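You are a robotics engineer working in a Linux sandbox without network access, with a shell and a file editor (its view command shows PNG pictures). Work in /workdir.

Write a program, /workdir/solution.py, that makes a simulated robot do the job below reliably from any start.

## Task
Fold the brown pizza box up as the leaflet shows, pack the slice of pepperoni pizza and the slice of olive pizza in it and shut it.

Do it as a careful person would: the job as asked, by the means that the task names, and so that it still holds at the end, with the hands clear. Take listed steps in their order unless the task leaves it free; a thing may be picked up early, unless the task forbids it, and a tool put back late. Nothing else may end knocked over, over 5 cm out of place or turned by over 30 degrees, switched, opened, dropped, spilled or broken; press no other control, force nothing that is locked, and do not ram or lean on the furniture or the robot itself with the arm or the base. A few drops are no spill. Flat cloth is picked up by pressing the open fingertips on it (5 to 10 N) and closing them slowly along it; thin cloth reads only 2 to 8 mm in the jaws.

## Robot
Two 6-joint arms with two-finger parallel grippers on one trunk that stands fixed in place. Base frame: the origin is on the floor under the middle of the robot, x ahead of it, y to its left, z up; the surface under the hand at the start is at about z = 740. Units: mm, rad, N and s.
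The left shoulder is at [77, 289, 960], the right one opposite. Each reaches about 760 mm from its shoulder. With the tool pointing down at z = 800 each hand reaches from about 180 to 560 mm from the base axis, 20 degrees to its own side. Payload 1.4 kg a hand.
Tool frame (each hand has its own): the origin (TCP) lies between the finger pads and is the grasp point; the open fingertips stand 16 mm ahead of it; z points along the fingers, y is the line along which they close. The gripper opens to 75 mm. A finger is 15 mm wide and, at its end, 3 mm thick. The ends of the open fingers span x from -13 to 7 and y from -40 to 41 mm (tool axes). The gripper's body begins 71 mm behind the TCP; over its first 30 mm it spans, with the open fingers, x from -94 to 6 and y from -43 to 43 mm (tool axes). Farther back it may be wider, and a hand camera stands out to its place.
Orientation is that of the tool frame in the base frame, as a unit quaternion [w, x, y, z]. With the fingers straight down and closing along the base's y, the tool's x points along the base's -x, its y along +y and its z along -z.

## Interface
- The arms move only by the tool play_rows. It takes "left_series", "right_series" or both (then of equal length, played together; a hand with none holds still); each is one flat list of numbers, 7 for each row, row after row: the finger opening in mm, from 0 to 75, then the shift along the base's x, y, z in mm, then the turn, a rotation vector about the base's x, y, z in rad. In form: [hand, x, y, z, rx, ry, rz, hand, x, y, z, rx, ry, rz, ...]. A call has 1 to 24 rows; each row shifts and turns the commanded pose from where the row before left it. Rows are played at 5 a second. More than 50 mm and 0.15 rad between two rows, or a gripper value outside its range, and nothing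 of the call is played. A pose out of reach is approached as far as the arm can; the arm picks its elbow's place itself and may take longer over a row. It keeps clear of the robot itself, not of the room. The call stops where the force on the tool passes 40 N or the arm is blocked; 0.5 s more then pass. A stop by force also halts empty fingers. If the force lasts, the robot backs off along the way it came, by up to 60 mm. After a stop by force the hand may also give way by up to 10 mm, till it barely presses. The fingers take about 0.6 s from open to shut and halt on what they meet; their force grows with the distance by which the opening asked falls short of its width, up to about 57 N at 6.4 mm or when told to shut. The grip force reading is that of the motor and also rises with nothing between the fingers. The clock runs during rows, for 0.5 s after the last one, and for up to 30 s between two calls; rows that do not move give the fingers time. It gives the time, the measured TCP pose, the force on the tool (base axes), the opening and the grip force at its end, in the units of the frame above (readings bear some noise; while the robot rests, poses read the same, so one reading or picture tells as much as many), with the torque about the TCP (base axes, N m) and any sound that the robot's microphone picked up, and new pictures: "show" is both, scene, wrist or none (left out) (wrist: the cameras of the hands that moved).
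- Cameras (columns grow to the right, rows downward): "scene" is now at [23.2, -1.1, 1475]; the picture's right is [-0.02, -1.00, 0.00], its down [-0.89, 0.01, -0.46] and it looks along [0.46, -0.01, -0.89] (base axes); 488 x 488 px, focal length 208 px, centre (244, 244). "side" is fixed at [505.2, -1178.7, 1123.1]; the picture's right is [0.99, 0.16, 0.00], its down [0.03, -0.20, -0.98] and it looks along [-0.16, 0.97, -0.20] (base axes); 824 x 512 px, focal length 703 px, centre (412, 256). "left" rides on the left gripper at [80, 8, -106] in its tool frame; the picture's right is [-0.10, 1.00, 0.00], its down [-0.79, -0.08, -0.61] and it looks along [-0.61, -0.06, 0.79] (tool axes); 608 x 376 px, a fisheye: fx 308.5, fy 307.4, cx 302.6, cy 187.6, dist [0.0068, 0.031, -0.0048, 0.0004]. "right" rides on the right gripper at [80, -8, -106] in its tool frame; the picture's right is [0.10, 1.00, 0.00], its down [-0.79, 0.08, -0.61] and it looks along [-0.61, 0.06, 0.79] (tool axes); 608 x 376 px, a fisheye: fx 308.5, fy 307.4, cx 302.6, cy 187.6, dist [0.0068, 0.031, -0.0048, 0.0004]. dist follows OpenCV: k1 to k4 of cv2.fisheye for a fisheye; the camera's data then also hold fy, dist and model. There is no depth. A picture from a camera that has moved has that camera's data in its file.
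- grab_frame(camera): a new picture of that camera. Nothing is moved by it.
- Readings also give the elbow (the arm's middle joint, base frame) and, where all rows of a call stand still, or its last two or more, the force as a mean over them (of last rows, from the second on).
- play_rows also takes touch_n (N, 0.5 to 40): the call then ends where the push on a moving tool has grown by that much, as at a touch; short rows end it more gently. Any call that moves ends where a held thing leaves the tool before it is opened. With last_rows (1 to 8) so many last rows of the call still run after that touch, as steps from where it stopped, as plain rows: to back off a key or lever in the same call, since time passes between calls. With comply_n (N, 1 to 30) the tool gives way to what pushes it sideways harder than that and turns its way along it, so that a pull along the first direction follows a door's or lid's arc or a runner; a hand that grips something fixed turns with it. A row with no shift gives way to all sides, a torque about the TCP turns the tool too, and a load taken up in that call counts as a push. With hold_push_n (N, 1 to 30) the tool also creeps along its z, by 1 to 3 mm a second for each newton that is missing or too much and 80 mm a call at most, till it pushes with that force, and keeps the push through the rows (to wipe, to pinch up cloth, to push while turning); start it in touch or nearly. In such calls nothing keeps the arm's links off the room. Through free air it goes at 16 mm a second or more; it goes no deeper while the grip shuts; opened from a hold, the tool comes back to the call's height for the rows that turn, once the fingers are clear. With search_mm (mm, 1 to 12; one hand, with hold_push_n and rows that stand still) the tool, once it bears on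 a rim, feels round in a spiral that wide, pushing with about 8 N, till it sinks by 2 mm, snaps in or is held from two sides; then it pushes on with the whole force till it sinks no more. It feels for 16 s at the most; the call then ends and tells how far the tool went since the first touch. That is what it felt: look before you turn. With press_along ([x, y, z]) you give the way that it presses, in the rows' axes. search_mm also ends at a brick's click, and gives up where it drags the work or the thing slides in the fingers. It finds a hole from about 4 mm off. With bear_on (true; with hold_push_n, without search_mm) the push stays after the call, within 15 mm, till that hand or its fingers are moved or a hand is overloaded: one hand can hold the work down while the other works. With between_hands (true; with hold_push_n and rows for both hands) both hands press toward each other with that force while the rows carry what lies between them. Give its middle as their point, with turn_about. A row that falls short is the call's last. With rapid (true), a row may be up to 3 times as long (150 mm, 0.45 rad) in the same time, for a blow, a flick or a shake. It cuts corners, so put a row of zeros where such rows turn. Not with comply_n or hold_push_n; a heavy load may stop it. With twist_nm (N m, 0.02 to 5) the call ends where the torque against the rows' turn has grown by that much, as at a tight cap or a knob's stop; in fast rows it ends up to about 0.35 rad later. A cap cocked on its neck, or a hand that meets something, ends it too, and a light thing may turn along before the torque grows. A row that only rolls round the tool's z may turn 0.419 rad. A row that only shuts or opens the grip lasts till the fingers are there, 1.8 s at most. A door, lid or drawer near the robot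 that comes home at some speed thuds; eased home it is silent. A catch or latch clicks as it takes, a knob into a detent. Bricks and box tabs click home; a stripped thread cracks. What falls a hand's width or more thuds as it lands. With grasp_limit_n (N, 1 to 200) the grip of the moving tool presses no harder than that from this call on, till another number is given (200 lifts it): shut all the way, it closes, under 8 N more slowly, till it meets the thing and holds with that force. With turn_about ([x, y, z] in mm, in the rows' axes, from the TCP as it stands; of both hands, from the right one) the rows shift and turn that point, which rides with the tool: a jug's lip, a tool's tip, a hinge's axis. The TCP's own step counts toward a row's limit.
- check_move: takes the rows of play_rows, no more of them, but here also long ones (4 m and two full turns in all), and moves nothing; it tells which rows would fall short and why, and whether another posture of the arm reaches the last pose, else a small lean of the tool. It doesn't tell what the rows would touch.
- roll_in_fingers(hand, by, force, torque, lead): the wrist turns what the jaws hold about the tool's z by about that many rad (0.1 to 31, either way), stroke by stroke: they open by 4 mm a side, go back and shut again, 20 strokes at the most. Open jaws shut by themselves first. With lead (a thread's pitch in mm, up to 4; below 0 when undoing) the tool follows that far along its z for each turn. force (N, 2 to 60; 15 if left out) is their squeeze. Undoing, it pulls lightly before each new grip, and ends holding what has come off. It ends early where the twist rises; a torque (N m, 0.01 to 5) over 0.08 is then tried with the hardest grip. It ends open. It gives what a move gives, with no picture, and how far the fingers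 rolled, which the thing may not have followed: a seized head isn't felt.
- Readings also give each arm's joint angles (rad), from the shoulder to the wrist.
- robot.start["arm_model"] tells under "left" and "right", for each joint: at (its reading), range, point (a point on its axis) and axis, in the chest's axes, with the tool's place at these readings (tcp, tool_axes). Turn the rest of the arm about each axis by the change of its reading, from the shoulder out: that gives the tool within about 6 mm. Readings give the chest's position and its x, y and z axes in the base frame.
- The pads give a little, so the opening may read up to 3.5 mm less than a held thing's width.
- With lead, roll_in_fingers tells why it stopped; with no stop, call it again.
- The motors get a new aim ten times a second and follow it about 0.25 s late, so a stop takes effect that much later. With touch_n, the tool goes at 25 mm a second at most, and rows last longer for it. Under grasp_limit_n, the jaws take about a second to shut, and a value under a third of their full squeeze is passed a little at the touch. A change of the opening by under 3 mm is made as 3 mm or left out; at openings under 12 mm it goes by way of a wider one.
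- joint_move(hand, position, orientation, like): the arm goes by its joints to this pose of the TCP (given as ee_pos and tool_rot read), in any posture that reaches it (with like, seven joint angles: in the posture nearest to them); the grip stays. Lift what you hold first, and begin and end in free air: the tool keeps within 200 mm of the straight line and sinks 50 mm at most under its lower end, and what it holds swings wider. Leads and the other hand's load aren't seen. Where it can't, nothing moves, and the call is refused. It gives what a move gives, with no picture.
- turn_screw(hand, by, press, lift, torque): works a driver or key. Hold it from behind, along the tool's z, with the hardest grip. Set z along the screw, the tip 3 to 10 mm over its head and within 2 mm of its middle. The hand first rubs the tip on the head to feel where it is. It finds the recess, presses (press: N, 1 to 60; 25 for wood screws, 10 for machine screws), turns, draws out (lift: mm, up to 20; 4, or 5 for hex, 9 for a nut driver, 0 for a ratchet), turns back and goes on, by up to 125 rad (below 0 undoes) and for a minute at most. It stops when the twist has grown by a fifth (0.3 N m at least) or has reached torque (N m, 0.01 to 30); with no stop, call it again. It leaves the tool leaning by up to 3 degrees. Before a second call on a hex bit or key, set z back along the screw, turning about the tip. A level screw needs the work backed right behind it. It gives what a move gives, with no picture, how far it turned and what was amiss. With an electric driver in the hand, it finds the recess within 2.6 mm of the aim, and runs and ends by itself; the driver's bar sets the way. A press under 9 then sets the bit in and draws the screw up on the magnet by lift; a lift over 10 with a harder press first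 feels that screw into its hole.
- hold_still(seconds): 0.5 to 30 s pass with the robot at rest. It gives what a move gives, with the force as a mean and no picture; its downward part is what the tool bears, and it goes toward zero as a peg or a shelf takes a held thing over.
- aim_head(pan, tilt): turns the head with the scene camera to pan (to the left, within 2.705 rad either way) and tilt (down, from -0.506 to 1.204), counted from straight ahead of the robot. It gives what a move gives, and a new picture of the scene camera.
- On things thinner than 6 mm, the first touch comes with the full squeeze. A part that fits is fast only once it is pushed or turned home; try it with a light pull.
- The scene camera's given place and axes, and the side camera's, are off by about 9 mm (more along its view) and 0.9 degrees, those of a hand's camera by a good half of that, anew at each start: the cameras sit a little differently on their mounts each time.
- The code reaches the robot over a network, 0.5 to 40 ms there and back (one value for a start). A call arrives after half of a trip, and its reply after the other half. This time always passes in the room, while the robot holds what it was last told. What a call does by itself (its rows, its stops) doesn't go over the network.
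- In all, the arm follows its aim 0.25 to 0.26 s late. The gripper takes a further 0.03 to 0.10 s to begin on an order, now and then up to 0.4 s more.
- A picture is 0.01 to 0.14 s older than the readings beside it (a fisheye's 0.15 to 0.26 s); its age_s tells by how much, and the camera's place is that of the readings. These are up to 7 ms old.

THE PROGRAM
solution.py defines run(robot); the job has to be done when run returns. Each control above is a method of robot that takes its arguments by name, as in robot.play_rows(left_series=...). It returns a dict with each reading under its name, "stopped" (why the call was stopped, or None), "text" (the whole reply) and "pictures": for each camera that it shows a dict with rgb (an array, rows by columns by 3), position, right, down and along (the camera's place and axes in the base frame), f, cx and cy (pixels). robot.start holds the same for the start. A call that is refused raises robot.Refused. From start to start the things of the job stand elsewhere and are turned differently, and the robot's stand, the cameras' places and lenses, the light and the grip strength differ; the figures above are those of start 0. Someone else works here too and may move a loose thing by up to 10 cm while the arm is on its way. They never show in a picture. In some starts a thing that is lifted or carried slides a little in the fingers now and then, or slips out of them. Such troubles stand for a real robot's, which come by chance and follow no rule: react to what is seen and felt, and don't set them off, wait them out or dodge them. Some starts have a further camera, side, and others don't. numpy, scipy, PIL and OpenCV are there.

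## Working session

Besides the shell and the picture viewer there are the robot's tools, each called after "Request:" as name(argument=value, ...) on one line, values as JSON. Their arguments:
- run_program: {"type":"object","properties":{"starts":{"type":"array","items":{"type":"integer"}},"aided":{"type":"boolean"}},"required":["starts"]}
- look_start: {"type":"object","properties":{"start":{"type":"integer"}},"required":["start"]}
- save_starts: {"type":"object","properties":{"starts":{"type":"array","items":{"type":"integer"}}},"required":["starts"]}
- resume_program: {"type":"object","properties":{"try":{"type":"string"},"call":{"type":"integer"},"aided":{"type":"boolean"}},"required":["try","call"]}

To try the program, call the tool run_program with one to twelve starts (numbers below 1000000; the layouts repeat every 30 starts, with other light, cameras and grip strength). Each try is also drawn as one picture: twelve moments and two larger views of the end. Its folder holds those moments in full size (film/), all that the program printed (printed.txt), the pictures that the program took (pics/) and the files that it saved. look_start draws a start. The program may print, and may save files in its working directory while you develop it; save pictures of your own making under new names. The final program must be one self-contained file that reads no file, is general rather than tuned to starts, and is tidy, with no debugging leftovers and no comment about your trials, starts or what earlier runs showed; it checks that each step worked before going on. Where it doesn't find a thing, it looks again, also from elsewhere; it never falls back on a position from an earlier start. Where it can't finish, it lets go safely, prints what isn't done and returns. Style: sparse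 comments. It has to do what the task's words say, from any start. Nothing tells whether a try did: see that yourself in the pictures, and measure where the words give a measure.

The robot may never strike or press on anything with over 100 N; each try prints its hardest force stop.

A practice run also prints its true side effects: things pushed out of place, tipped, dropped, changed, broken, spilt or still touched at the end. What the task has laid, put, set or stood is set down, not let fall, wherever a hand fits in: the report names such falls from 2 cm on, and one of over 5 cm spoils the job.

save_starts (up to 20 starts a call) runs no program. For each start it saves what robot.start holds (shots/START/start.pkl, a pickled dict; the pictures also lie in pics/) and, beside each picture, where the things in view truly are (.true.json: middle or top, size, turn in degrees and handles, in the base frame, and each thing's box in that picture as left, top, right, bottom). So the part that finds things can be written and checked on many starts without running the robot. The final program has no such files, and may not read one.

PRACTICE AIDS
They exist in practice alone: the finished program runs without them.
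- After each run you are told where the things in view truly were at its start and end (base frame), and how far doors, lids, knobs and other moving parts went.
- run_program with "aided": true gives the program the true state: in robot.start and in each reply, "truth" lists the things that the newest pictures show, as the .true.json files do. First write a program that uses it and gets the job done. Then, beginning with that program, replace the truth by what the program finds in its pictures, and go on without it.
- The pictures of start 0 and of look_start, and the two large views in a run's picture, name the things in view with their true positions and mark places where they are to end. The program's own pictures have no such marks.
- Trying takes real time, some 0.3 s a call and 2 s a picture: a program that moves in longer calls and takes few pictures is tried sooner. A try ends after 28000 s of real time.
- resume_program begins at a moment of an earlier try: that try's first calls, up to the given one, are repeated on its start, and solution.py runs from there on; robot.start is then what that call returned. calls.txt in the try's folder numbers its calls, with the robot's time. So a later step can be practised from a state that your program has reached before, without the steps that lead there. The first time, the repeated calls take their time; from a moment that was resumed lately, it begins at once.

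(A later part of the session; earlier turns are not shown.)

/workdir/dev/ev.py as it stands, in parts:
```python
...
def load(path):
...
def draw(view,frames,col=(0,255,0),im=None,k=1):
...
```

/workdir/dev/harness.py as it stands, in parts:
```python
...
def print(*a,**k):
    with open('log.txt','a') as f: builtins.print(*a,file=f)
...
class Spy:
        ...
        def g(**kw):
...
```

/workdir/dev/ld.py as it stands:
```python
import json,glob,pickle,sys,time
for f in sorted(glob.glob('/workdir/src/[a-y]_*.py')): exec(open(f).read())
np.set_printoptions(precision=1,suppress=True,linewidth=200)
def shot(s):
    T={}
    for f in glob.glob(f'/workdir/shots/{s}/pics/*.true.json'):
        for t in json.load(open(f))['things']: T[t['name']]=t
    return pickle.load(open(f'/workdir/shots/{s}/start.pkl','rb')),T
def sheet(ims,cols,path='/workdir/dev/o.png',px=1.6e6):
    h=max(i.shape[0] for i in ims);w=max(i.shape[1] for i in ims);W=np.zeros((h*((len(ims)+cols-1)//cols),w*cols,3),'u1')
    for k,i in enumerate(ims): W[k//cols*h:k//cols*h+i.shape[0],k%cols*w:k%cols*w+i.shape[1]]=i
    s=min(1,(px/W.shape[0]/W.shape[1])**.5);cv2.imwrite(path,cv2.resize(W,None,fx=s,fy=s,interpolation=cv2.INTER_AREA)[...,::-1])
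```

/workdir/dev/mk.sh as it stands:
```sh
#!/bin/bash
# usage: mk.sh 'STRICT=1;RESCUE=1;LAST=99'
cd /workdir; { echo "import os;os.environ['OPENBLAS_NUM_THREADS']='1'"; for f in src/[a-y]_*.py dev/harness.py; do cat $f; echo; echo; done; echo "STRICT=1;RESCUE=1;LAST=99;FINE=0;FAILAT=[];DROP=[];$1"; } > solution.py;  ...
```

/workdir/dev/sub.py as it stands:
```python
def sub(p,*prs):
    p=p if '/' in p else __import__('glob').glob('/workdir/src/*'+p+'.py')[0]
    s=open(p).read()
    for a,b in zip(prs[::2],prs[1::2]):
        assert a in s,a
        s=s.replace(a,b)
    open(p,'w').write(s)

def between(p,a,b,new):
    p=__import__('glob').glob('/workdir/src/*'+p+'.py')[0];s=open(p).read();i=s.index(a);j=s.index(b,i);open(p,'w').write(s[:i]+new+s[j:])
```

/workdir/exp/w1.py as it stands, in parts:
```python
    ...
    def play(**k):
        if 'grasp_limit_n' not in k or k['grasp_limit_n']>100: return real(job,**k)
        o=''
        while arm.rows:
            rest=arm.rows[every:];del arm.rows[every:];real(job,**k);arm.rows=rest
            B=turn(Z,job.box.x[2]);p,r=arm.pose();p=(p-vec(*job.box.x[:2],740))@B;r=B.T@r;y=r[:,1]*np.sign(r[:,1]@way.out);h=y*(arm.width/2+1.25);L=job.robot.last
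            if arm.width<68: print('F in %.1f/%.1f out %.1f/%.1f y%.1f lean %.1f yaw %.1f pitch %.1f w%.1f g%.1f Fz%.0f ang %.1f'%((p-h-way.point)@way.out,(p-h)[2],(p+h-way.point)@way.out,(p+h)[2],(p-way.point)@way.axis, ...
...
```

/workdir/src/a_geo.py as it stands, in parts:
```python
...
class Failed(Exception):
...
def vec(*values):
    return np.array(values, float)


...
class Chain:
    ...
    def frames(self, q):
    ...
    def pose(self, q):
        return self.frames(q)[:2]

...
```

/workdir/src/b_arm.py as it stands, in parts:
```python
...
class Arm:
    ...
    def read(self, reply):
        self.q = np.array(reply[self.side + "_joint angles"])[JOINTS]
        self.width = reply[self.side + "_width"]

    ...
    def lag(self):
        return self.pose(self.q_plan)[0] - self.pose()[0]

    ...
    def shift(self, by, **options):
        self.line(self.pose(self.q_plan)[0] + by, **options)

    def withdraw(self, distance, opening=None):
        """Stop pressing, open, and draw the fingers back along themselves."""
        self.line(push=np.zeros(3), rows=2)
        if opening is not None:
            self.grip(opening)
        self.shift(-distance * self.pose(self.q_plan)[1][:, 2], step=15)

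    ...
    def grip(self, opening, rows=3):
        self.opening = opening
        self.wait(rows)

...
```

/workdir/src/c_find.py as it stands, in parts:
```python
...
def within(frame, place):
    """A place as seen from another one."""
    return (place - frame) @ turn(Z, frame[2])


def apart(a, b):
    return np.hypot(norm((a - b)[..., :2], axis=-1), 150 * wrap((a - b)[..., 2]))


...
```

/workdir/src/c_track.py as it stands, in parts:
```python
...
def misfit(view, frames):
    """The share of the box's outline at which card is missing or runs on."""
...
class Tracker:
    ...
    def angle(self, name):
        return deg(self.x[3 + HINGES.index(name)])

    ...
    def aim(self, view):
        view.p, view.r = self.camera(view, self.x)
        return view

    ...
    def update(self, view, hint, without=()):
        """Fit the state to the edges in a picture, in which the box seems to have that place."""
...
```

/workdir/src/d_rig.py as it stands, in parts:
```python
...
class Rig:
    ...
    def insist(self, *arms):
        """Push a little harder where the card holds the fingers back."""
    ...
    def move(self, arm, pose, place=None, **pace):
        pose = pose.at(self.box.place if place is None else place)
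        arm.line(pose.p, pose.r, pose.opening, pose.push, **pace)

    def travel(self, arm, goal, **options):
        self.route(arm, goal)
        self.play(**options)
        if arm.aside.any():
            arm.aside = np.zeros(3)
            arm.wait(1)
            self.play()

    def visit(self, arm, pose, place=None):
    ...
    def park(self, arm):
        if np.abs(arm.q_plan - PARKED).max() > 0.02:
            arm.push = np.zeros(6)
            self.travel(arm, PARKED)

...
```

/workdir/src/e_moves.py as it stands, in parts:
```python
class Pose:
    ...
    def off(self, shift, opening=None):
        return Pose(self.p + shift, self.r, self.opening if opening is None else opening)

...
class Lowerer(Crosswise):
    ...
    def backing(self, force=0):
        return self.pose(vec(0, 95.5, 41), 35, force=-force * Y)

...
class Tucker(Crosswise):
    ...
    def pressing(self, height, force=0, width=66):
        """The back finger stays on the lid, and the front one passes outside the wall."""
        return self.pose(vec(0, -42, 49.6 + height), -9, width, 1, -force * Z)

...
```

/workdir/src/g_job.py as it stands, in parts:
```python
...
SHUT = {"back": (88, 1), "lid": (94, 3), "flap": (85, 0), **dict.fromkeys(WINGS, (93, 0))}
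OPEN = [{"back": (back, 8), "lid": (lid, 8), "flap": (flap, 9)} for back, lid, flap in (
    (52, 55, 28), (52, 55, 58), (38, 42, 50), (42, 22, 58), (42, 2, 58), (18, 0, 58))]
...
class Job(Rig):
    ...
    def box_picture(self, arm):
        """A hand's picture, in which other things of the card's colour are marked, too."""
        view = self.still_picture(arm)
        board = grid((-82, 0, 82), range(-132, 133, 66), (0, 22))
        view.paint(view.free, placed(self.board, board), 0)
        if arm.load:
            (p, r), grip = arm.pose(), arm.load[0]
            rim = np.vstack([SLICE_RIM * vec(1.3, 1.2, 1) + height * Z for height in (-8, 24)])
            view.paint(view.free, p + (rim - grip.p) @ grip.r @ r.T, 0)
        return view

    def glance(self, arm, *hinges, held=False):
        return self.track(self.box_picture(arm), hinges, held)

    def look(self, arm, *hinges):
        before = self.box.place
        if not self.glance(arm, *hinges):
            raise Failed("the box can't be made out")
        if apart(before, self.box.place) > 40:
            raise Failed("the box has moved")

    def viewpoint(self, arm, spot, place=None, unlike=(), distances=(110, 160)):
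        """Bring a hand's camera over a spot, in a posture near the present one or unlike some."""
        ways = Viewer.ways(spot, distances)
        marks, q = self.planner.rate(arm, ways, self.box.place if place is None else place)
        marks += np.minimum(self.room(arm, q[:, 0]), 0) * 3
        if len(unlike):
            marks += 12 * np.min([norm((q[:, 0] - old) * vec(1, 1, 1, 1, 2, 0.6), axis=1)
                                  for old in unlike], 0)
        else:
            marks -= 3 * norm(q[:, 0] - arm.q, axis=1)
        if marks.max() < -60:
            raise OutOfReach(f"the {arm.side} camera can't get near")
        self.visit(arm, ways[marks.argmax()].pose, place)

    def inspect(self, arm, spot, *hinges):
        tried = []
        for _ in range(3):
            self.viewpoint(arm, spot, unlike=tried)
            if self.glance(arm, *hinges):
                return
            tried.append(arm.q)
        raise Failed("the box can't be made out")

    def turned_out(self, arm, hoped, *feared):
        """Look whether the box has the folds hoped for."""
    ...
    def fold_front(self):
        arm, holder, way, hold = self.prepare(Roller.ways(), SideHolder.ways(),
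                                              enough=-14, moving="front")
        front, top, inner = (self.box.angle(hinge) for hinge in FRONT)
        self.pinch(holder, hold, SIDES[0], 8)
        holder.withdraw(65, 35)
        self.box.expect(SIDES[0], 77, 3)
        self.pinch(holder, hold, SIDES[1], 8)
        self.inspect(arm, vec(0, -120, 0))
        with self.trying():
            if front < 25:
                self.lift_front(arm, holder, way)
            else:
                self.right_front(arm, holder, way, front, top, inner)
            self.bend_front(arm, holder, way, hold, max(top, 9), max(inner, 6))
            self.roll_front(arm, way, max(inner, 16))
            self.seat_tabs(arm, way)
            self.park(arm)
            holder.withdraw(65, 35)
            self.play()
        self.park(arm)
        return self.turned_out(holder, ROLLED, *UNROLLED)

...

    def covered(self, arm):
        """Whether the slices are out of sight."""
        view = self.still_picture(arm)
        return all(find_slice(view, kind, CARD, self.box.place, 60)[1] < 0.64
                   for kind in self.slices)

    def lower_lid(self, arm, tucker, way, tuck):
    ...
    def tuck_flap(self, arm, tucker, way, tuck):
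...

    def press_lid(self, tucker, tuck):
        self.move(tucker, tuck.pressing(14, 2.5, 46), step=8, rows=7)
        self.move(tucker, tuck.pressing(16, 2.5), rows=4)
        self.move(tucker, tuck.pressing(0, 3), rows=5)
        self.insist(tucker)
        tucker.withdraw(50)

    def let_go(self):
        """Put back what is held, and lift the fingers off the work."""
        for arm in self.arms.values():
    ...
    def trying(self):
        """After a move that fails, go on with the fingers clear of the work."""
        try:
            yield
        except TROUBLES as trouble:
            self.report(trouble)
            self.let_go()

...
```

View /workdir/runs/095_start216/v/0774_left.jpg

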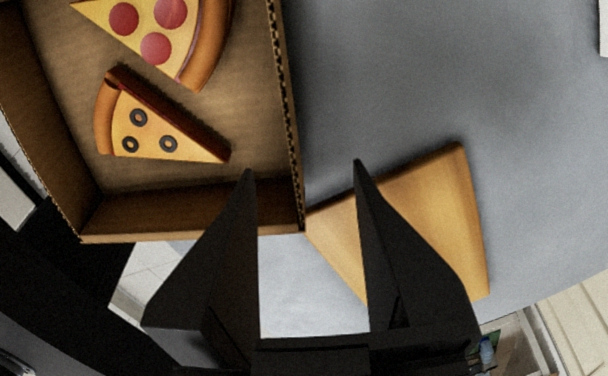

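```bash
cd /workdir && grep -n "MOVED\|  box \|  carry\|^STEP 1[45]" runs/095_start216/log.txt | cut -c1-150 | head -20; cat > /tmp/a.py <<'EOF'
exec(open('/workdir/dev/ev.py').read())
job,v,rec=load('95:216:774');print(job.board*vec(1,1,57.3),rec['T'].get('wooden serving board'),rec['offset'])
job.box.aim(v);f=job.box.frames();print('misfit',misfit(v,f));p,g=job.box.update(v,job.box.place);print(g.sum(),len(g),misfit(v,job.box.frames()))
im=draw(v,f);im[v.free==0]//=2;im[v.free==0,2]+=90
t=np.zeros_like(im);t[v.tint>1.3]=(255,200,0);t[v.tint<-.7]=(0,0,255);t=draw(v,f,im=t)
cv2.imwrite('/tmp/a.png',np.hstack([im,t])[...,::-1])
EOF
python3 /tmp/a.py
```

```text
38:  box [353.1 224.5   7.9] board [ 432.8 -119.2    5. ] leaflet [756.8 241.2 843.2] edge 225.0 [-1.  0.  0.]
105:  carry l ('side', 1) [329.1 219.4   6.3] [390.9 240.7   7.6]
188:  carry l ('side', 1) [392.3 241.1   8.2] [414.2 249.2  36.4]
205:  carry l ('side', 1) [414.  249.3  36.2] [358.2 241.1  47.9]
237:  carry l ('side', 1) [358.1 242.8  47.1] [350.  250.   24.6]
288:  carry l ('side', 1) [348.3 250.   25.1] [422.7 253.3  10.9]
325:  carry l ('side', 1) [420.5 253.2  11.2] [403.8 243.4  36.3]
432:  carry l ('side', 1) [400.7 243.3  36.5] [434.3 241.3  29.7]
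477:  carry l ('side', 1) [405.8 216.7  31.9] [415.8 209.8  18.7]
533:  carry l ('side', 1) [387.1 186.8  22.5] [403.4 218.    6.1]
649:STEP 14 call 637 0s cpu73 pack the slices
656:  carry l ('side', 1) [411.8 209.4   4.3] [348.  157.8  -4.7]
731:  carry l ('side', 1) [347.2 156.1  -5.1] [316.4 123.1 -18.4]
796:STEP 15 call 769 0s cpu86 shut the lid
797:  carry l ('side', 1) [316.2 125.6 -18.8] [353.1 124.4   5.9]
805:  carry l ('side', 1) [315.8 125.6 -18.9] [319.8 168.2   7.3]
813:  carry l ('side', 1) [316.1 124.9 -18.9] [367.8 109.5   3.6]
821:  carry l ('side', 1) [316.5 123.3 -18.6] [330.5 176.6  11.2]
829:  carry l ('side', 1) [316.  124.3 -18.9] [334.7 118.3  15. ]
837:  carry l ('side', 1) [315.6 125.4 -18.8] [335.4 169.3  11.8]
[ 432.8 -119.2    5. ] {'name': 'wooden serving board', 'centre': [448.0, -126.0, 746.0], 'size': [140.0, 240.0, 12.0], 'yaw': 5.0, 'tilt': 0, 'foot_top_z': [740.0, 752.0]} [-16.9   2.2   0. ]
misfit 0.2865916069600819
44 85 0.17209302325581396
```

View /tmp/a.png

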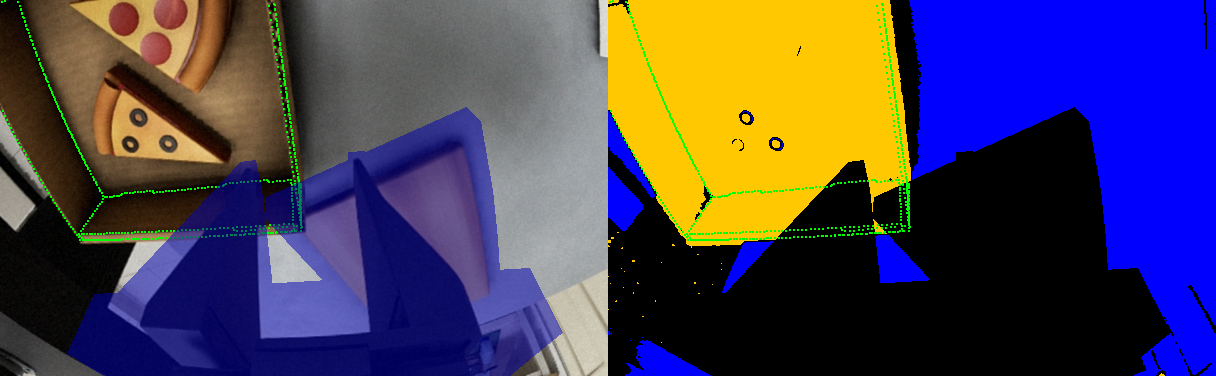

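```bash
cd /workdir && ls runs/093_start213 runs/093_start213/film | head -30; python3 - <<'EOF'
import sys;sys.path.insert(0,'dev')
from sub import *
between('job','    def look(self','    def viewpoint','''    def look(self, arm, *hinges):
        """Check on the box; where the picture shows too little of it, from higher up."""
        before, rise = self.box.place, 0
        while not self.glance(arm, *hinges):
            if rise > 100:
                raise Failed("the box can't be made out")
            arm.shift(55 * Z, step=14)
            rise += 55
        if apart(before, self.box.place) > 40:
            raise Failed("the box has moved")
        if rise:
            arm.shift(-rise * Z, step=14)

''')
between('job','        with self.trying():\n            if ajar:','    def covered','''        pressed = False
        with self.trying():
            if ajar:
                self.visit(tucker, tuck.pressing(70))
                pressed = self.press_lid(tucker, tuck)
            else:
                self.lower_lid(arm, tucker, way, tuck)
                self.tuck_flap(arm, tucker, way, tuck)
                pressed = self.press_lid(tucker, tuck)
                self.move(arm, way.backing().off(20 * Y))
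                arm.shift(50 * Z)
            self.play()
        self.park(arm)
        down = self.turned_out(tucker, SHUT, *OPEN) and self.box.angle("lid") > 85
        return pressed and down and self.covered(tucker)

''')
sub('job','''    def press_lid(self, tucker, tuck):
''','''    def press_lid(self, tucker, tuck):
        """Tells whether the finger got all the way down."""
''','''        self.insist(tucker)
        tucker.withdraw(50)
''','''        self.insist(tucker)
        short = -tucker.lag()[2]
        tucker.withdraw(50)
        return short < 3
''')
sub('moves','''49.6 + height), -9, width, 1''','''49.6 + height), -3, width, 1''')
EOF
for r in runs/092* runs/095*; do echo "$(basename $r) $(grep -B1 -m1 'press_lid' $r/log.txt | sed 's/.* r\[/[/; s/g0.*|//; s/\. / /g; s/741//' | tr '\n' ' ')"; done; grep -h "Tucker" runs/092*/log.txt | sed 's/.*\] //' | head -12
```

```text
runs/093_start213:
calls.txt
film
film.png
pics
printed.txt
solution.py

runs/093_start213/film:
00_0s.png
01_67s.png
02_112s.png
03_236s.png
04_364s.png
05_548s.png
06_747s.png
07_910s.png
08_1036s.png
09_1288s.png
10_1470s.png
11_1706s.png
092_start110 [ -2 -64 66.] lag[ 1.5 -1.2 0.2] w34.6 g1.0 F[-2 -3 2.] | flap=99 336 176  -5.0 0 [ -3 -80 40.] lag[3.1 5.1 4.6] w66.0  lid=95 flap=85 337 175  -4.0 0 
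092_start111 [ -1 -64 66.] lag[ 1.1 -1.5 0.9] w33.8 g1.4 F[-0 -2 1.] | flap=99 360 114  2.0 0 [ -5 -77 41.] lag[4.9 2.4 4.8] w66.5  lid=94 flap=85 360 113  2.0 0 
092_start112 [ -1 -62 67.] lag[ 0.7 -3.7 -0.2] w34.2 g3.3 F[-1 -1 2.] |  374 56  -4.0 0 [ -2 -75 42.] lag[2.1 0.5 3.5] w66.4  lid=95 flap=85 374 55  -4.0 0 
092_start113 [ -2 -65 66.] lag[ 1.9 -1 0.9] w34.5  flap=96 369 84  -3.0 0 [ -4 -78 40.] lag[3.7 2.7 5.1] w66.0  lid=94 flap=86 369 81  -3.0 0 
092_start114 [ -0 -64 64.] lag[ 0.4 -1.3 1.3] w34.7   321 108  2.0 0 [ -1 -77 40.] lag[0.9 2.5 4.3] w66.0  lid=94 flap=86 323 107  3.0 0 
092_start115 [ 1 -63 66.] lag[-0.8 -2.2 -0.1] w34.3 g2.3 F[ 1 -2 1.] |  317 125  -1.0 0 [ -0 -79 42.] lag[0.1 3.9 2.2] w65.8  lid=95 flap=85 316 122  -1.0 0 
092_start116 [ -0 -64 65.] lag[ 0.1 -1.6 1 ] w34.3 g2.7 F[ 0 -3 2.] | flap=93 326 98  10.0 0 [ -4 -76 40.] lag[4.1 1.8 4.1] w66.1  lid=94 flap=85 326 97  10.0 0 
092_start117 [ -2 -64 67.] lag[ 2.2 -1.7 -0.4] w33.9 g2.7 F[ 0 -3 1.] | flap=95 392 88  10.0 0 [ -5 -79 42.] lag[5.2 3.9 3.5] w65.5  lid=94 flap=86 392 87  9.0 0 
092_start118 [ 0 -62 65.] lag[-0.4 -3.4 1.5] w33.9 g2.3 F[ 1 -2 2.] |  356 95  13.0 0 [ -5 -77 40.] lag[4.8 2.7 5.2] w66.2  lid=94 flap=86 356 94  13.0 0 
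092_start119 [ -0 -63 65.] lag[ 0.3 -2.2 1.4] w34.4  flap=97 369 75  -2.0 0 [ -1 -75 41.] lag[1.3 0.6 4.6] w65.5  lid=94 flap=85 368 74  -2.0 0 
092_start129 [ -2 -65 65.] lag[ 2 -0.6 0.7] w33.7 g2.1 F[-1 -3 0.] |  323 127  4.0 0 [ -1 -75 42.] lag[1.4 0.8 2.7] w66.3  lid=94 flap=86 325 126  4.0 0 
092_start131 [ -1 -63 67.] lag[ 0.8 -1.7 -0.8] w34.2 g1.7 F[-0 -3 2.] | flap=101 332 93  -5.0 0 [ 3 -75 40.] lag[-2.6 0.1 4.3] w66.1  lid=94 flap=85 332 90  -5.0 0 
095_start212 [ 0 -62 67.] lag[ 0 -3.3 -0.8] w34.3 g2.5 F[-0 -1 2.] |  392 105  -11.0 0 [ -3 -78 41.] lag[3.3 3.6 3.1] w65.9  lid=94 flap=86 391 104  -10.0 0 
095_start213 [ 1 -63 66.] lag[-0.6 -2.2 -0.1] w34.2 g2.3 F[-0 -1 3.] | lid=80 356 140  3.0 0 [ -3 -78 39.] lag[2.7 3.7 5.3] w65.6  back=88 lid=94 flap=86 356 138  2.0 0 
095_start215 
095_start216 
095_start219 [ 21 -64 65.] lag[-1.2 -1.6 1.2] w34.5  flap=94 355 73  -13.0 0 [ 20 -71 54.] lag[-0.2 -4.1 -9.3] w65.5  lid=88 flap=90 351 55  -15.0 0 
095_start220 [ -1 -63 67.] lag[ 1.4 -2.8 -0.4] w34.2 g3.3 F[ 1 -1 2.] |  365 105  0.0 0 [ -5 -78 41.] lag[5.3 3.1 4.4] w65.7  lid=94 flap=85 365 104  0.0 0 
l:Lowereroff0.0,fli0.0,pit20.0,cos4.0 r:Tuckeroff0.0,fli0.0,pit0.0,cos1.0 0s
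l:Lowereroff0.0,fli0.0,pit0.0,cos0.0 r:Tuckeroff0.0,fli0.0,pit10.0,cos1.0 2s
l:Lowereroff0.0,fli0.0,pit0.0,cos0.0 r:Tuckeroff0.0,fli0.0,pit10.0,cos1.0 1s
l:Lowereroff40.0,fli0.0,pit0.0,cos3.0 r:Tuckeroff0.0,fli0.0,pit10.0,cos1.0 2s
l:Lowereroff0.0,fli0.0,pit0.0,cos0.0 r:Tuckeroff0.0,fli0.0,pit0.0,cos1.0 0s
l:Lowereroff0.0,fli0.0,pit0.0,cos0.0 r:Tuckeroff0.0,fli0.0,pit0.0,cos1.0 2s
l:Lowereroff0.0,fli0.0,pit0.0,cos0.0 r:Tuckeroff0.0,fli0.0,pit0.0,cos1.0 0s
l:Lowereroff0.0,fli0.0,pit0.0,cos0.0 r:Tuckeroff0.0,fli0.0,pit10.0,cos1.0 0s
l:Lowereroff-20.0,fli0.0,pit0.0,cos1.0 r:Tuckeroff0.0,fli0.0,pit10.0,cos1.0 0s
l:Lowereroff0.0,fli0.0,pit0.0,cos0.0 r:Tuckeroff0.0,fli0.0,pit10.0,cos1.0 1s
l:Lowereroff40.0,fli0.0,pit0.0,cos3.0 r:Tuckeroff0.0,fli0.0,pit0.0,cos1.0 2s
l:Lowereroff0.0,fli0.0,pit0.0,cos0.0 r:Tuckeroff0.0,fli0.0,pit0.0,cos1.0 2s
```

```bash
cd /workdir; dev/mk.sh 'STRICT=0;RESCUE=0' && OMP_NUM_THREADS=1 python3 dev/dry.py 6 2>&1 | tail -4
```

```text
6 ok 546 4566 [1, 2, 3, 4, 6, 7, 11, 14, 'r0/8/4', 14, 'r180/8/-4'] 38
```

Request:
resume_program(try="095_start216", call=769, aided=true)

```text
start 216: the program ran to its end; ended at 1895 s after 69 calls; force stops 0; side effects: none; picture: runs/102_start216/film.png
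truly, at the start (base frame, mm): brown pizza box middle [370.0, 222.0, 741.0], turned 8.0 degrees; slice of pepperoni pizza middle [453.0, -179.0, 761.0], turned -95.0 degrees; brown pizza box inside top [370.0, 224.0, 743.0], turned 8.0 degrees; slice of olive pizza middle [442.0, -73.0, 761.0], turned 87.0 degrees; brown pizza box front wall middle [385.0, 108.0, 741.0], turned to -0.0 degrees (shut 90.0, open 0.0); brown pizza box wall top middle [389.0, 81.0, 741.0], turned to -0.0 degrees (shut 90.0, open 0.0); brown pizza box left side middle [260.0, 208.0, 741.0], turned to 0.0 degrees (shut 90.0, open 0.0); brown pizza box left front ear middle [276.0, 91.0, 741.0], turned to -0.0 degrees (shut 90.0, open 0.0); brown pizza box inner wall middle [392.0, 54.0, 741.0], turned to 0.0 degrees (shut 90.0, open 0.0); brown pizza box right side middle [480.0, 237.0, 741.0], turned to 0.0 degrees (shut 90.0, open 0.0); brown pizza box right front ear middle [495.0, 121.0, 741.0], turned to -0.0 degrees (shut 90.0, open 0.0); brown pizza box back wall middle [355.0, 337.0, 741.0], turned to -0.0 degrees (shut 90.0, open 0.0); brown pizza box left back ear middle [245.0, 322.0, 741.0], turned to 0.0 degrees (shut 90.0, open 0.0); brown pizza box right back ear middle [464.0, 351.0, 741.0], turned to 0.0 degrees (shut 90.0, open 0.0); brown pizza box lid middle [340.0, 447.0, 741.0], turned to 0.0 degrees (shut 90.0, open 0.0); brown pizza box left lid wing middle [240.0, 437.0, 741.0], turned to 0.0 degrees (shut 90.0, open 0.0)
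truly, at the end (base frame, mm): brown pizza box middle [372.0, 129.0, 741.0], turned 4.0 degrees; slice of pepperoni pizza middle [381.0, 170.0, 752.0], turned -117.0 degrees; brown pizza box inside top [371.0, 131.0, 743.0], turned 4.0 degrees; slice of olive pizza middle [373.0, 98.0, 752.0], turned 63.0 degrees; brown pizza box left back ear middle [306.0, 213.0, 766.0], turned to 89.4 degrees (shut 90.0, open 0.0); brown pizza box back wall middle [366.0, 221.0, 766.0], turned to 87.5 degrees (shut 90.0, open 0.0); brown pizza box right back ear middle [425.0, 221.0, 766.0], turned to 89.4 degrees (shut 90.0, open 0.0); brown pizza box left lid wing middle [291.0, 128.0, 767.0], turned to 93.6 degrees (shut 90.0, open 0.0); brown pizza box lid middle [371.0, 136.0, 786.0], turned to 94.7 degrees (shut 90.0, open 0.0); brown pizza box left side middle [285.0, 123.0, 766.0], turned to 89.6 degrees (shut 90.0, open 0.0); brown pizza box right lid wing middle [453.0, 139.0, 767.0], turned to 90.2 degrees (shut 90.0, open 0.0)
truly, parts that move: brown pizza box front wall turns from 90 (shut) to 0 (open) degrees: -0 at the start, -0.1 to 90.7 on the way, 89.4 at the end; brown pizza box wall top turns from 90 (shut) to 0 (open) degrees: -0 at the start, -0.3 to 98.3 on the way, 90 at the end; brown pizza box left side turns from 90 (shut) to 0 (open) degrees: 0 at the start, 0 to 134.6 on the way, 89.6 at the end; brown pizza box left front ear turns from 90 (shut) to 0 (open) degrees: -0 at the start, -0.8 to 170.2 on the way, 89.6 at the end; brown pizza box inner wall turns from 90 (shut) to 0 (open) degrees: 0 at the start, 0 to 107.4 on the way, 89.2 at the end; brown pizza box right side turns from 90 (shut) to 0 (open) degrees: 0 at the start, 0 to 137.2 on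 the way, 89.9 at the end; brown pizza box right front ear turns from 90 (shut) to 0 (open) degrees: -0 at the start, -5 to 172 on the way, 89.6 at the end; brown pizza box back wall turns from 90 (shut) to 0 (open) degrees: -0 at the start, -0.9 to 90.5 on the way, 87.5 at the end
```

```bash
cd /workdir; grep -v "travel\|tuck_flap\|lower_lid" runs/102_start216/log.txt | sed 's/^ *//; s/\. / /g; s/\.\]/]/g; s/\[ /[/g' | cut -c1-150
```

```text
RESUMED /workdir/runs/095_start216/ck15.key
STEP 15 call 0 1778s cpu2 shut the lid
carry l ('side', 1) [316.2 125.6 -18.8] [353.1 124.4   5.9]
772 pinch:2078 l[96 -34 72] lag[-3.1 -1.4 0.5] w44.9 g0.0 F[-2 1 0] |  335 125 741 -19.0 0
L773 l NO-0.02 e[-2.1 -1.6 -0.3] 
774 pinch:2078 l[94 -35 129] lag[-0.4 -0 -2 ] w44.9 g0.1 F[-0 0 -1] |  335 125 741 -19.0 0
L775 l NO0.13 e[-2.1 -1.6 -0.3] 
776 pinch:2078 l[91 -35 186] lag[1.8 -0.1 -3.2] w44.9 g0.2 F[0 -0 -1] |  335 125 741 -19.0 0
L777 l ok0.36 e[-1.8 -2  -0.3] s+=90-5 
778 pinch:2081 l[86 -35 65] lag[2.3 -0.1 -0.2] w44.9 g0.1 F[1 -0 0] |  335 125 741 -19.0 0
779 pinch:2083 l[84 -35 29] lag[3.2 -0.5 0.4] w44.9 g0.1 F[-0 1 1] |  335 125 741 -19.0 0
780 pinch:2083 l[84 -34 26] lag[4.3 -1.6 2.9] w44.9 g0.0 F[-2 0 -0] |  335 125 741 -19.0 0
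781 pinch:2083 l[88 -35 29] lag[0.8 -0.2 -0.1] w44.9 g0.1 F[-2 0 -0] |  335 125 741 -19.0 0
782 clench:1217 l[88 -35 33] lag[-1.2 -0.1 -4 ] w10.9 g0.1 F[2 -1 -1] |  335 125 741 -19.0 0
783 clench:1217 l[87 -35 33] lag[-0.4 -0.4 -3.6] w2.7 g8.5 F[1 -1 -0] |  334 126 742 -19.0 0
784 pinch:2087 l[87 -35 33] lag[-0.6 -0.3 -3.5] w2.3 g27.0 F[2 -1 0] |  334 126 742 -19.0 0
785 carry:2064 l[129 15 31] lag[-1 0.4 -0.3] w2.3 g27.1 F[-3 1 1] |  371 127 742 5.0 0
786 carry:2070 l[89 -35 98] lag[-2.2 0.2 -5.2] w44.5 g0.0 F[0 0 -1] |  370 127 741 5.0 0
L787 l ok0.53 e[-0.8 -3.7  0.4] 
plan [352.7 125.7   5.4] l:Lowereroff40.0,fli0.0,pit0.0,cos3.0 r:Tuckeroff0.0,fli0.0,pit10.0,cos1.0 3s
790 inspect:1956 r[-0 -53 140] lag[2.4 -1.6 0.1] w75.0 g0.0 F[-2 -1 -0] |  370 127 741 5.0 0
L791 r ok0.77 e[-0.4 -1.9  0.1] back=22-3 
L804 r ok0.79 e[-0.5  0.7 -0.2] lid=60-1 flap=60+2 
826 press_lid:2638 l[42 95 44] lag[-2.1 0.9 -2.6] w0.0 g43.1 F[0 0 -1] r[-5 -77 44] lag[5.1 1.7 4.5] w65.5 g0.3 F[-1 -0 4] | lid=95 flap=85 372 129 74
827 press_lid:2638 r[-4 -76 45] lag[3.8 1.3 3.7] w65.5 g0.1 F[-1 -0 4] |  372 129 741 4.0 0
828 press_lid:2638 r[-3 -76 45] lag[3.4 0.9 3.6] w65.5 g0.0 F[-1 -1 2] |  372 129 741 4.0 0
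829 shut:2578 l[47 114 102] lag[-5.1 -0 -9.2] w0.0 g43.1 F[-0 0 -1] r[-6 -78 102] lag[-2.8 0.6 -3.4] w65.5 g0.1 F[0 0 0] |  372 129 741 4.0 0
833 turned_out:1967 r[-47 -87 186] lag[6.2 -0.3 2.6] w74.5 g0.0 F[-2 -1 -1] |  372 129 741 4.0 0
L834 recognise 0 [-1.8 -1.5 -0.2] back=89/87 lid=90/95 flap=85/85 w+=93/90 w-=93/94
835 covered:2585 r[-45 -86 186] lag[6.2 -0.3 2.6] w74.5 g0.0 F[-2 -1 -1] |  372 129 741 4.0 0
S836 pepperoni [424.6 227.9  68 ] 0.45 [ 60.3   55.6 -175.3]
S836 olive [363   199.3 -165.9] 0.41 [ 6.3  99.1 130.8]
END done 837 1895.0
FINAL s+=89 fe+=91 be+=89 s-=90 fe-=90 be-=89 front=90 top=90 inner=89 w+=90 w-=94 flap=85 back=88 lid=95
```

```bash
cd /workdir && grep -n "def within" -A4 src/a_geo.py; python3 - <<'EOF'
import sys;sys.path.insert(0,'dev')
from sub import *
between('job','    def look(self','    def viewpoint','''    def look(self, arm, *hinges):
        """Check on the box; where the picture shows too little of it, also from elsewhere."""
        before, posture, opening = self.box.place, arm.q_plan, arm.opening
        if not self.glance(arm, *hinges):
            self.inspect(arm, within(before, arm.pose()[0]) * vec(0.7, 0.7, 0) + 20 * Z, *hinges)
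        if apart(before, self.box.place) > 40:
            raise Failed("the box has moved")
        if arm.q_plan is not posture:
            arm.grip(opening)
            self.travel(arm, posture)

''')
sub('job','''            self.viewpoint(arm, spot, unlike=tried)
            if self.glance(arm, *hinges):
''','''            if arm.load:
                arm.shift(40 * Z, step=14)
            else:
                self.viewpoint(arm, spot, unlike=tried)
            if self.glance(arm, *hinges):
''')
EOF
dev/mk.sh 'STRICT=0;RESCUE=0'
```

```text
(no output)
```

Request:
resume_program(try="095_start216", call=769, aided=true)

```text
start 216: the program ran to its end; ended at 1896 s after 71 calls; force stops 0; side effects: none; picture: runs/103_start216/film.png
truly, at the start (base frame, mm): brown pizza box middle [370.0, 222.0, 741.0], turned 8.0 degrees; slice of pepperoni pizza middle [453.0, -179.0, 761.0], turned -95.0 degrees; brown pizza box inside top [370.0, 224.0, 743.0], turned 8.0 degrees; slice of olive pizza middle [442.0, -73.0, 761.0], turned 87.0 degrees; brown pizza box front wall middle [385.0, 108.0, 741.0], turned to -0.0 degrees (shut 90.0, open 0.0); brown pizza box wall top middle [389.0, 81.0, 741.0], turned to -0.0 degrees (shut 90.0, open 0.0); brown pizza box left side middle [260.0, 208.0, 741.0], turned to 0.0 degrees (shut 90.0, open 0.0); brown pizza box left front ear middle [276.0, 91.0, 741.0], turned to -0.0 degrees (shut 90.0, open 0.0); brown pizza box inner wall middle [392.0, 54.0, 741.0], turned to 0.0 degrees (shut 90.0, open 0.0); brown pizza box right side middle [480.0, 237.0, 741.0], turned to 0.0 degrees (shut 90.0, open 0.0); brown pizza box right front ear middle [495.0, 121.0, 741.0], turned to -0.0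 degrees (shut 90.0, open 0.0); brown pizza box back wall middle [355.0, 337.0, 741.0], turned to -0.0 degrees (shut 90.0, open 0.0); brown pizza box left back ear middle [245.0, 322.0, 741.0], turned to 0.0 degrees (shut 90.0, open 0.0); brown pizza box right back ear middle [464.0, 351.0, 741.0], turned to 0.0 degrees (shut 90.0, open 0.0); brown pizza box lid middle [340.0, 447.0, 741.0], turned to 0.0 degrees (shut 90.0, open 0.0); brown pizza box left lid wing middle [240.0, 437.0, 741.0], turned to 0.0 degrees (shut 90.0, open 0.0)
truly, at the end (base frame, mm): brown pizza box middle [371.0, 128.0, 741.0], turned 4.0 degrees; slice of pepperoni pizza middle [381.0, 170.0, 752.0], turned -116.0 degrees; brown pizza box inside top [371.0, 130.0, 743.0], turned 4.0 degrees; slice of olive pizza middle [374.0, 97.0, 752.0], turned 63.0 degrees; brown pizza box left back ear middle [305.0, 212.0, 766.0], turned to 89.4 degrees (shut 90.0, open 0.0); brown pizza box back wall middle [364.0, 221.0, 766.0], turned to 87.5 degrees (shut 90.0, open 0.0); brown pizza box right back ear middle [424.0, 221.0, 766.0], turned to 89.4 degrees (shut 90.0, open 0.0); brown pizza box left lid wing middle [290.0, 127.0, 767.0], turned to 93.6 degrees (shut 90.0, open 0.0); brown pizza box lid middle [371.0, 135.0, 786.0], turned to 94.7 degrees (shut 90.0, open 0.0); brown pizza box left side middle [285.0, 122.0, 766.0], turned to 89.6 degrees (shut 90.0, open 0.0)
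truly, parts that move: brown pizza box front wall turns from 90 (shut) to 0 (open) degrees: -0 at the start, -0 to 90.6 on the way, 89.4 at the end; brown pizza box wall top turns from 90 (shut) to 0 (open) degrees: -0 at the start, -0 to 90.1 on the way, 90.1 at the end; brown pizza box left side turns from 90 (shut) to 0 (open) degrees: 0 at the start, 0 to 89.6 on the way, 89.6 at the end; brown pizza box left front ear turns from 90 (shut) to 0 (open) degrees: -0 at the start, -0 to 89.6 on the way, 89.6 at the end; brown pizza box inner wall turns from 90 (shut) to 0 (open) degrees: 0 at the start, 0 to 89.1 on the way, 89.1 at the end; brown pizza box right side turns from 90 (shut) to 0 (open) degrees: 0 at the start, 0 to 89.7 on the way, 89.6 at the end; brown pizza box right front ear turns from 90 (shut) to 0 (open) degrees: -0 at the start, -0 to 90.1 on the way, 89.6 at the end; brown pizza box back wall turns from 90 (shut) to 0 (open) degrees: -0 at the start, -0 to 90.5 on the way, 87.5 at the end
```

```bash
cd /workdir; grep -v "travel\|tuck_flap\|lower_lid\|clench" runs/103_start216/log.txt | sed 's/^ *//; s/\. / /g; s/\.\]/]/g; s/\[ /[/g' | cut -c1-130
```

```text
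RESUMED /workdir/runs/095_start216/ck15.key
STEP 15 call 0 1778s cpu0 shut the lid
carry l ('side', 1) [316.2 125.6 -18.8] [353.1 124.4   5.9]
772 pinch:2079 l[96 -34 72] lag[-2.9 -1.2 0.8] w44.9 g0.0 F[-2 1 0] |  335 125 741 -19.0 0
L773 l NO-0.00 e[-2.1 -1.6 -0.3] 
775 inspect:1957 l[64 -9 134] lag[1.9 0.9 -5.7] w75.0 g0.1 F[1 -1 -0] |  335 125 741 -19.0 0
L776 l ok0.50 e[-2  -1.8 -0.3] 
778 pinch:2082 l[84 -33 61] lag[2.8 -1.8 3.3] w44.9 g0.1 F[3 -1 -0] |  335 125 741 -19.0 0
779 pinch:2082 l[88 -35 68] lag[-0.5 0.5 -3.4] w44.9 g0.1 F[1 0 -1] |  335 125 741 -19.0 0
780 pinch:2082 l[92 -37 68] lag[-4.4 1.8 -2.1] w44.9 g0.1 F[-1 1 0] |  335 125 741 -19.0 0
781 pinch:2082 l[90 -36 66] lag[-1.4 0.4 -0.2] w44.9 g0.0 F[-1 1 -0] |  335 125 741 -19.0 0
782 pinch:2084 l[85 -34 28] lag[2.5 -1 1 ] w44.9 g0.0 F[-0 1 -1] |  335 125 741 -19.0 0
783 pinch:2084 l[85 -34 24] lag[2 -0.3 3 ] w44.9 g0.0 F[3 -0 0] |  335 125 741 -19.0 0
784 pinch:2084 l[89 -35 29] lag[-1.5 0.2 -1.2] w44.9 g0.1 F[0 -0 -0] |  335 125 741 -19.0 0
785 pinch:2084 l[89 -35 29] lag[-1 0.1 -1.2] w44.9 g0.1 F[1 0 -2] |  335 125 741 -19.0 0
788 pinch:2088 l[86 -34 29] lag[0.6 -0.9 -0.2] w2.3 g26.6 F[2 -0 -0] |  332 126 742 -19.0 0
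789 carry:2065 l[127 17 30] lag[1.6 -2 1.5] w2.3 g26.5 F[-3 1 -1] |  369 129 742 5.0 0
790 carry:2071 l[85 -31 93] lag[1.2 -4.3 -0.1] w44.9 g0.0 F[-0 -0 -1] |  368 128 741 5.0 0
L791 l ok0.49 e[-1.4 -4.1  0.2] s+=89-4 
plan [350.1 126.5   5.3] l:Lowereroff40.0,fli0.0,pit0.0,cos3.0 r:Tuckeroff0.0,fli0.0,pit10.0,cos1.0 3s
794 inspect:1957 r[-0 -52 142] lag[2.2 -2.1 -1.5] w75.0 g0.1 F[-2 -2 -0] |  368 128 741 5.0 0
L795 r ok0.69 e[-0.9 -1.8  0.2] back=22-3 
L806 r ok0.72 e[0.1  0.4 -0.3] lid=60-1 flap=60+0 
828 press_lid:2639 l[42 94 41] lag[-1.7 1.1 -0.2] w0.0 g35.0 F[1 -0 -0] r[-7 -79 44] lag[7.2 4.3 4.7] w65.7 g0.0 F[-1 -0 4] | lid=
829 press_lid:2639 r[-5 -79 45] lag[5.3 4.5 3.9] w65.5 g0.1 F[-1 -2 3] |  370 127 741 4.0 0
830 press_lid:2639 r[7 -68 47] lag[-7.4 -7.5 2 ] w65.7 g0.1 F[-1 -1 -0] |  371 128 741 4.0 0
831 shut:2579 l[45 112 97] lag[-3.6 1.2 -4.1] w0.0 g35.1 F[-0 1 0] r[-8 -75 100] lag[-1 -2 -1.8] w65.7 g0.1 F[0 0 -1] |  371 128 7
835 turned_out:1968 r[-42 -89 186] lag[1.6 0.8 2.6] w74.8 g0.0 F[-0 0 0] |  371 128 741 4.0 0
L836 recognise 0 [-1.1 -1.4  0.1] back=89/87 lid=94/94 flap=85/85 w+=93/90 w-=93/94
837 covered:2586 r[-44 -86 186] lag[1.6 0.8 2.6] w74.8 g0.0 F[-0 0 0] |  371 128 741 4.0 0
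S838 pepperoni [256   79.8 104.2] 0.45 [-108.3  -92.5 -140.1]
S838 olive [417.3  23.5   5 ] 0.42 [59.6 -75.7 -58.2]
END done 839 1895.7
FINAL s+=89 fe+=91 be+=89 s-=90 fe-=90 be-=89 front=90 top=90 inner=89 w+=90 w-=94 flap=85 back=88 lid=95
```

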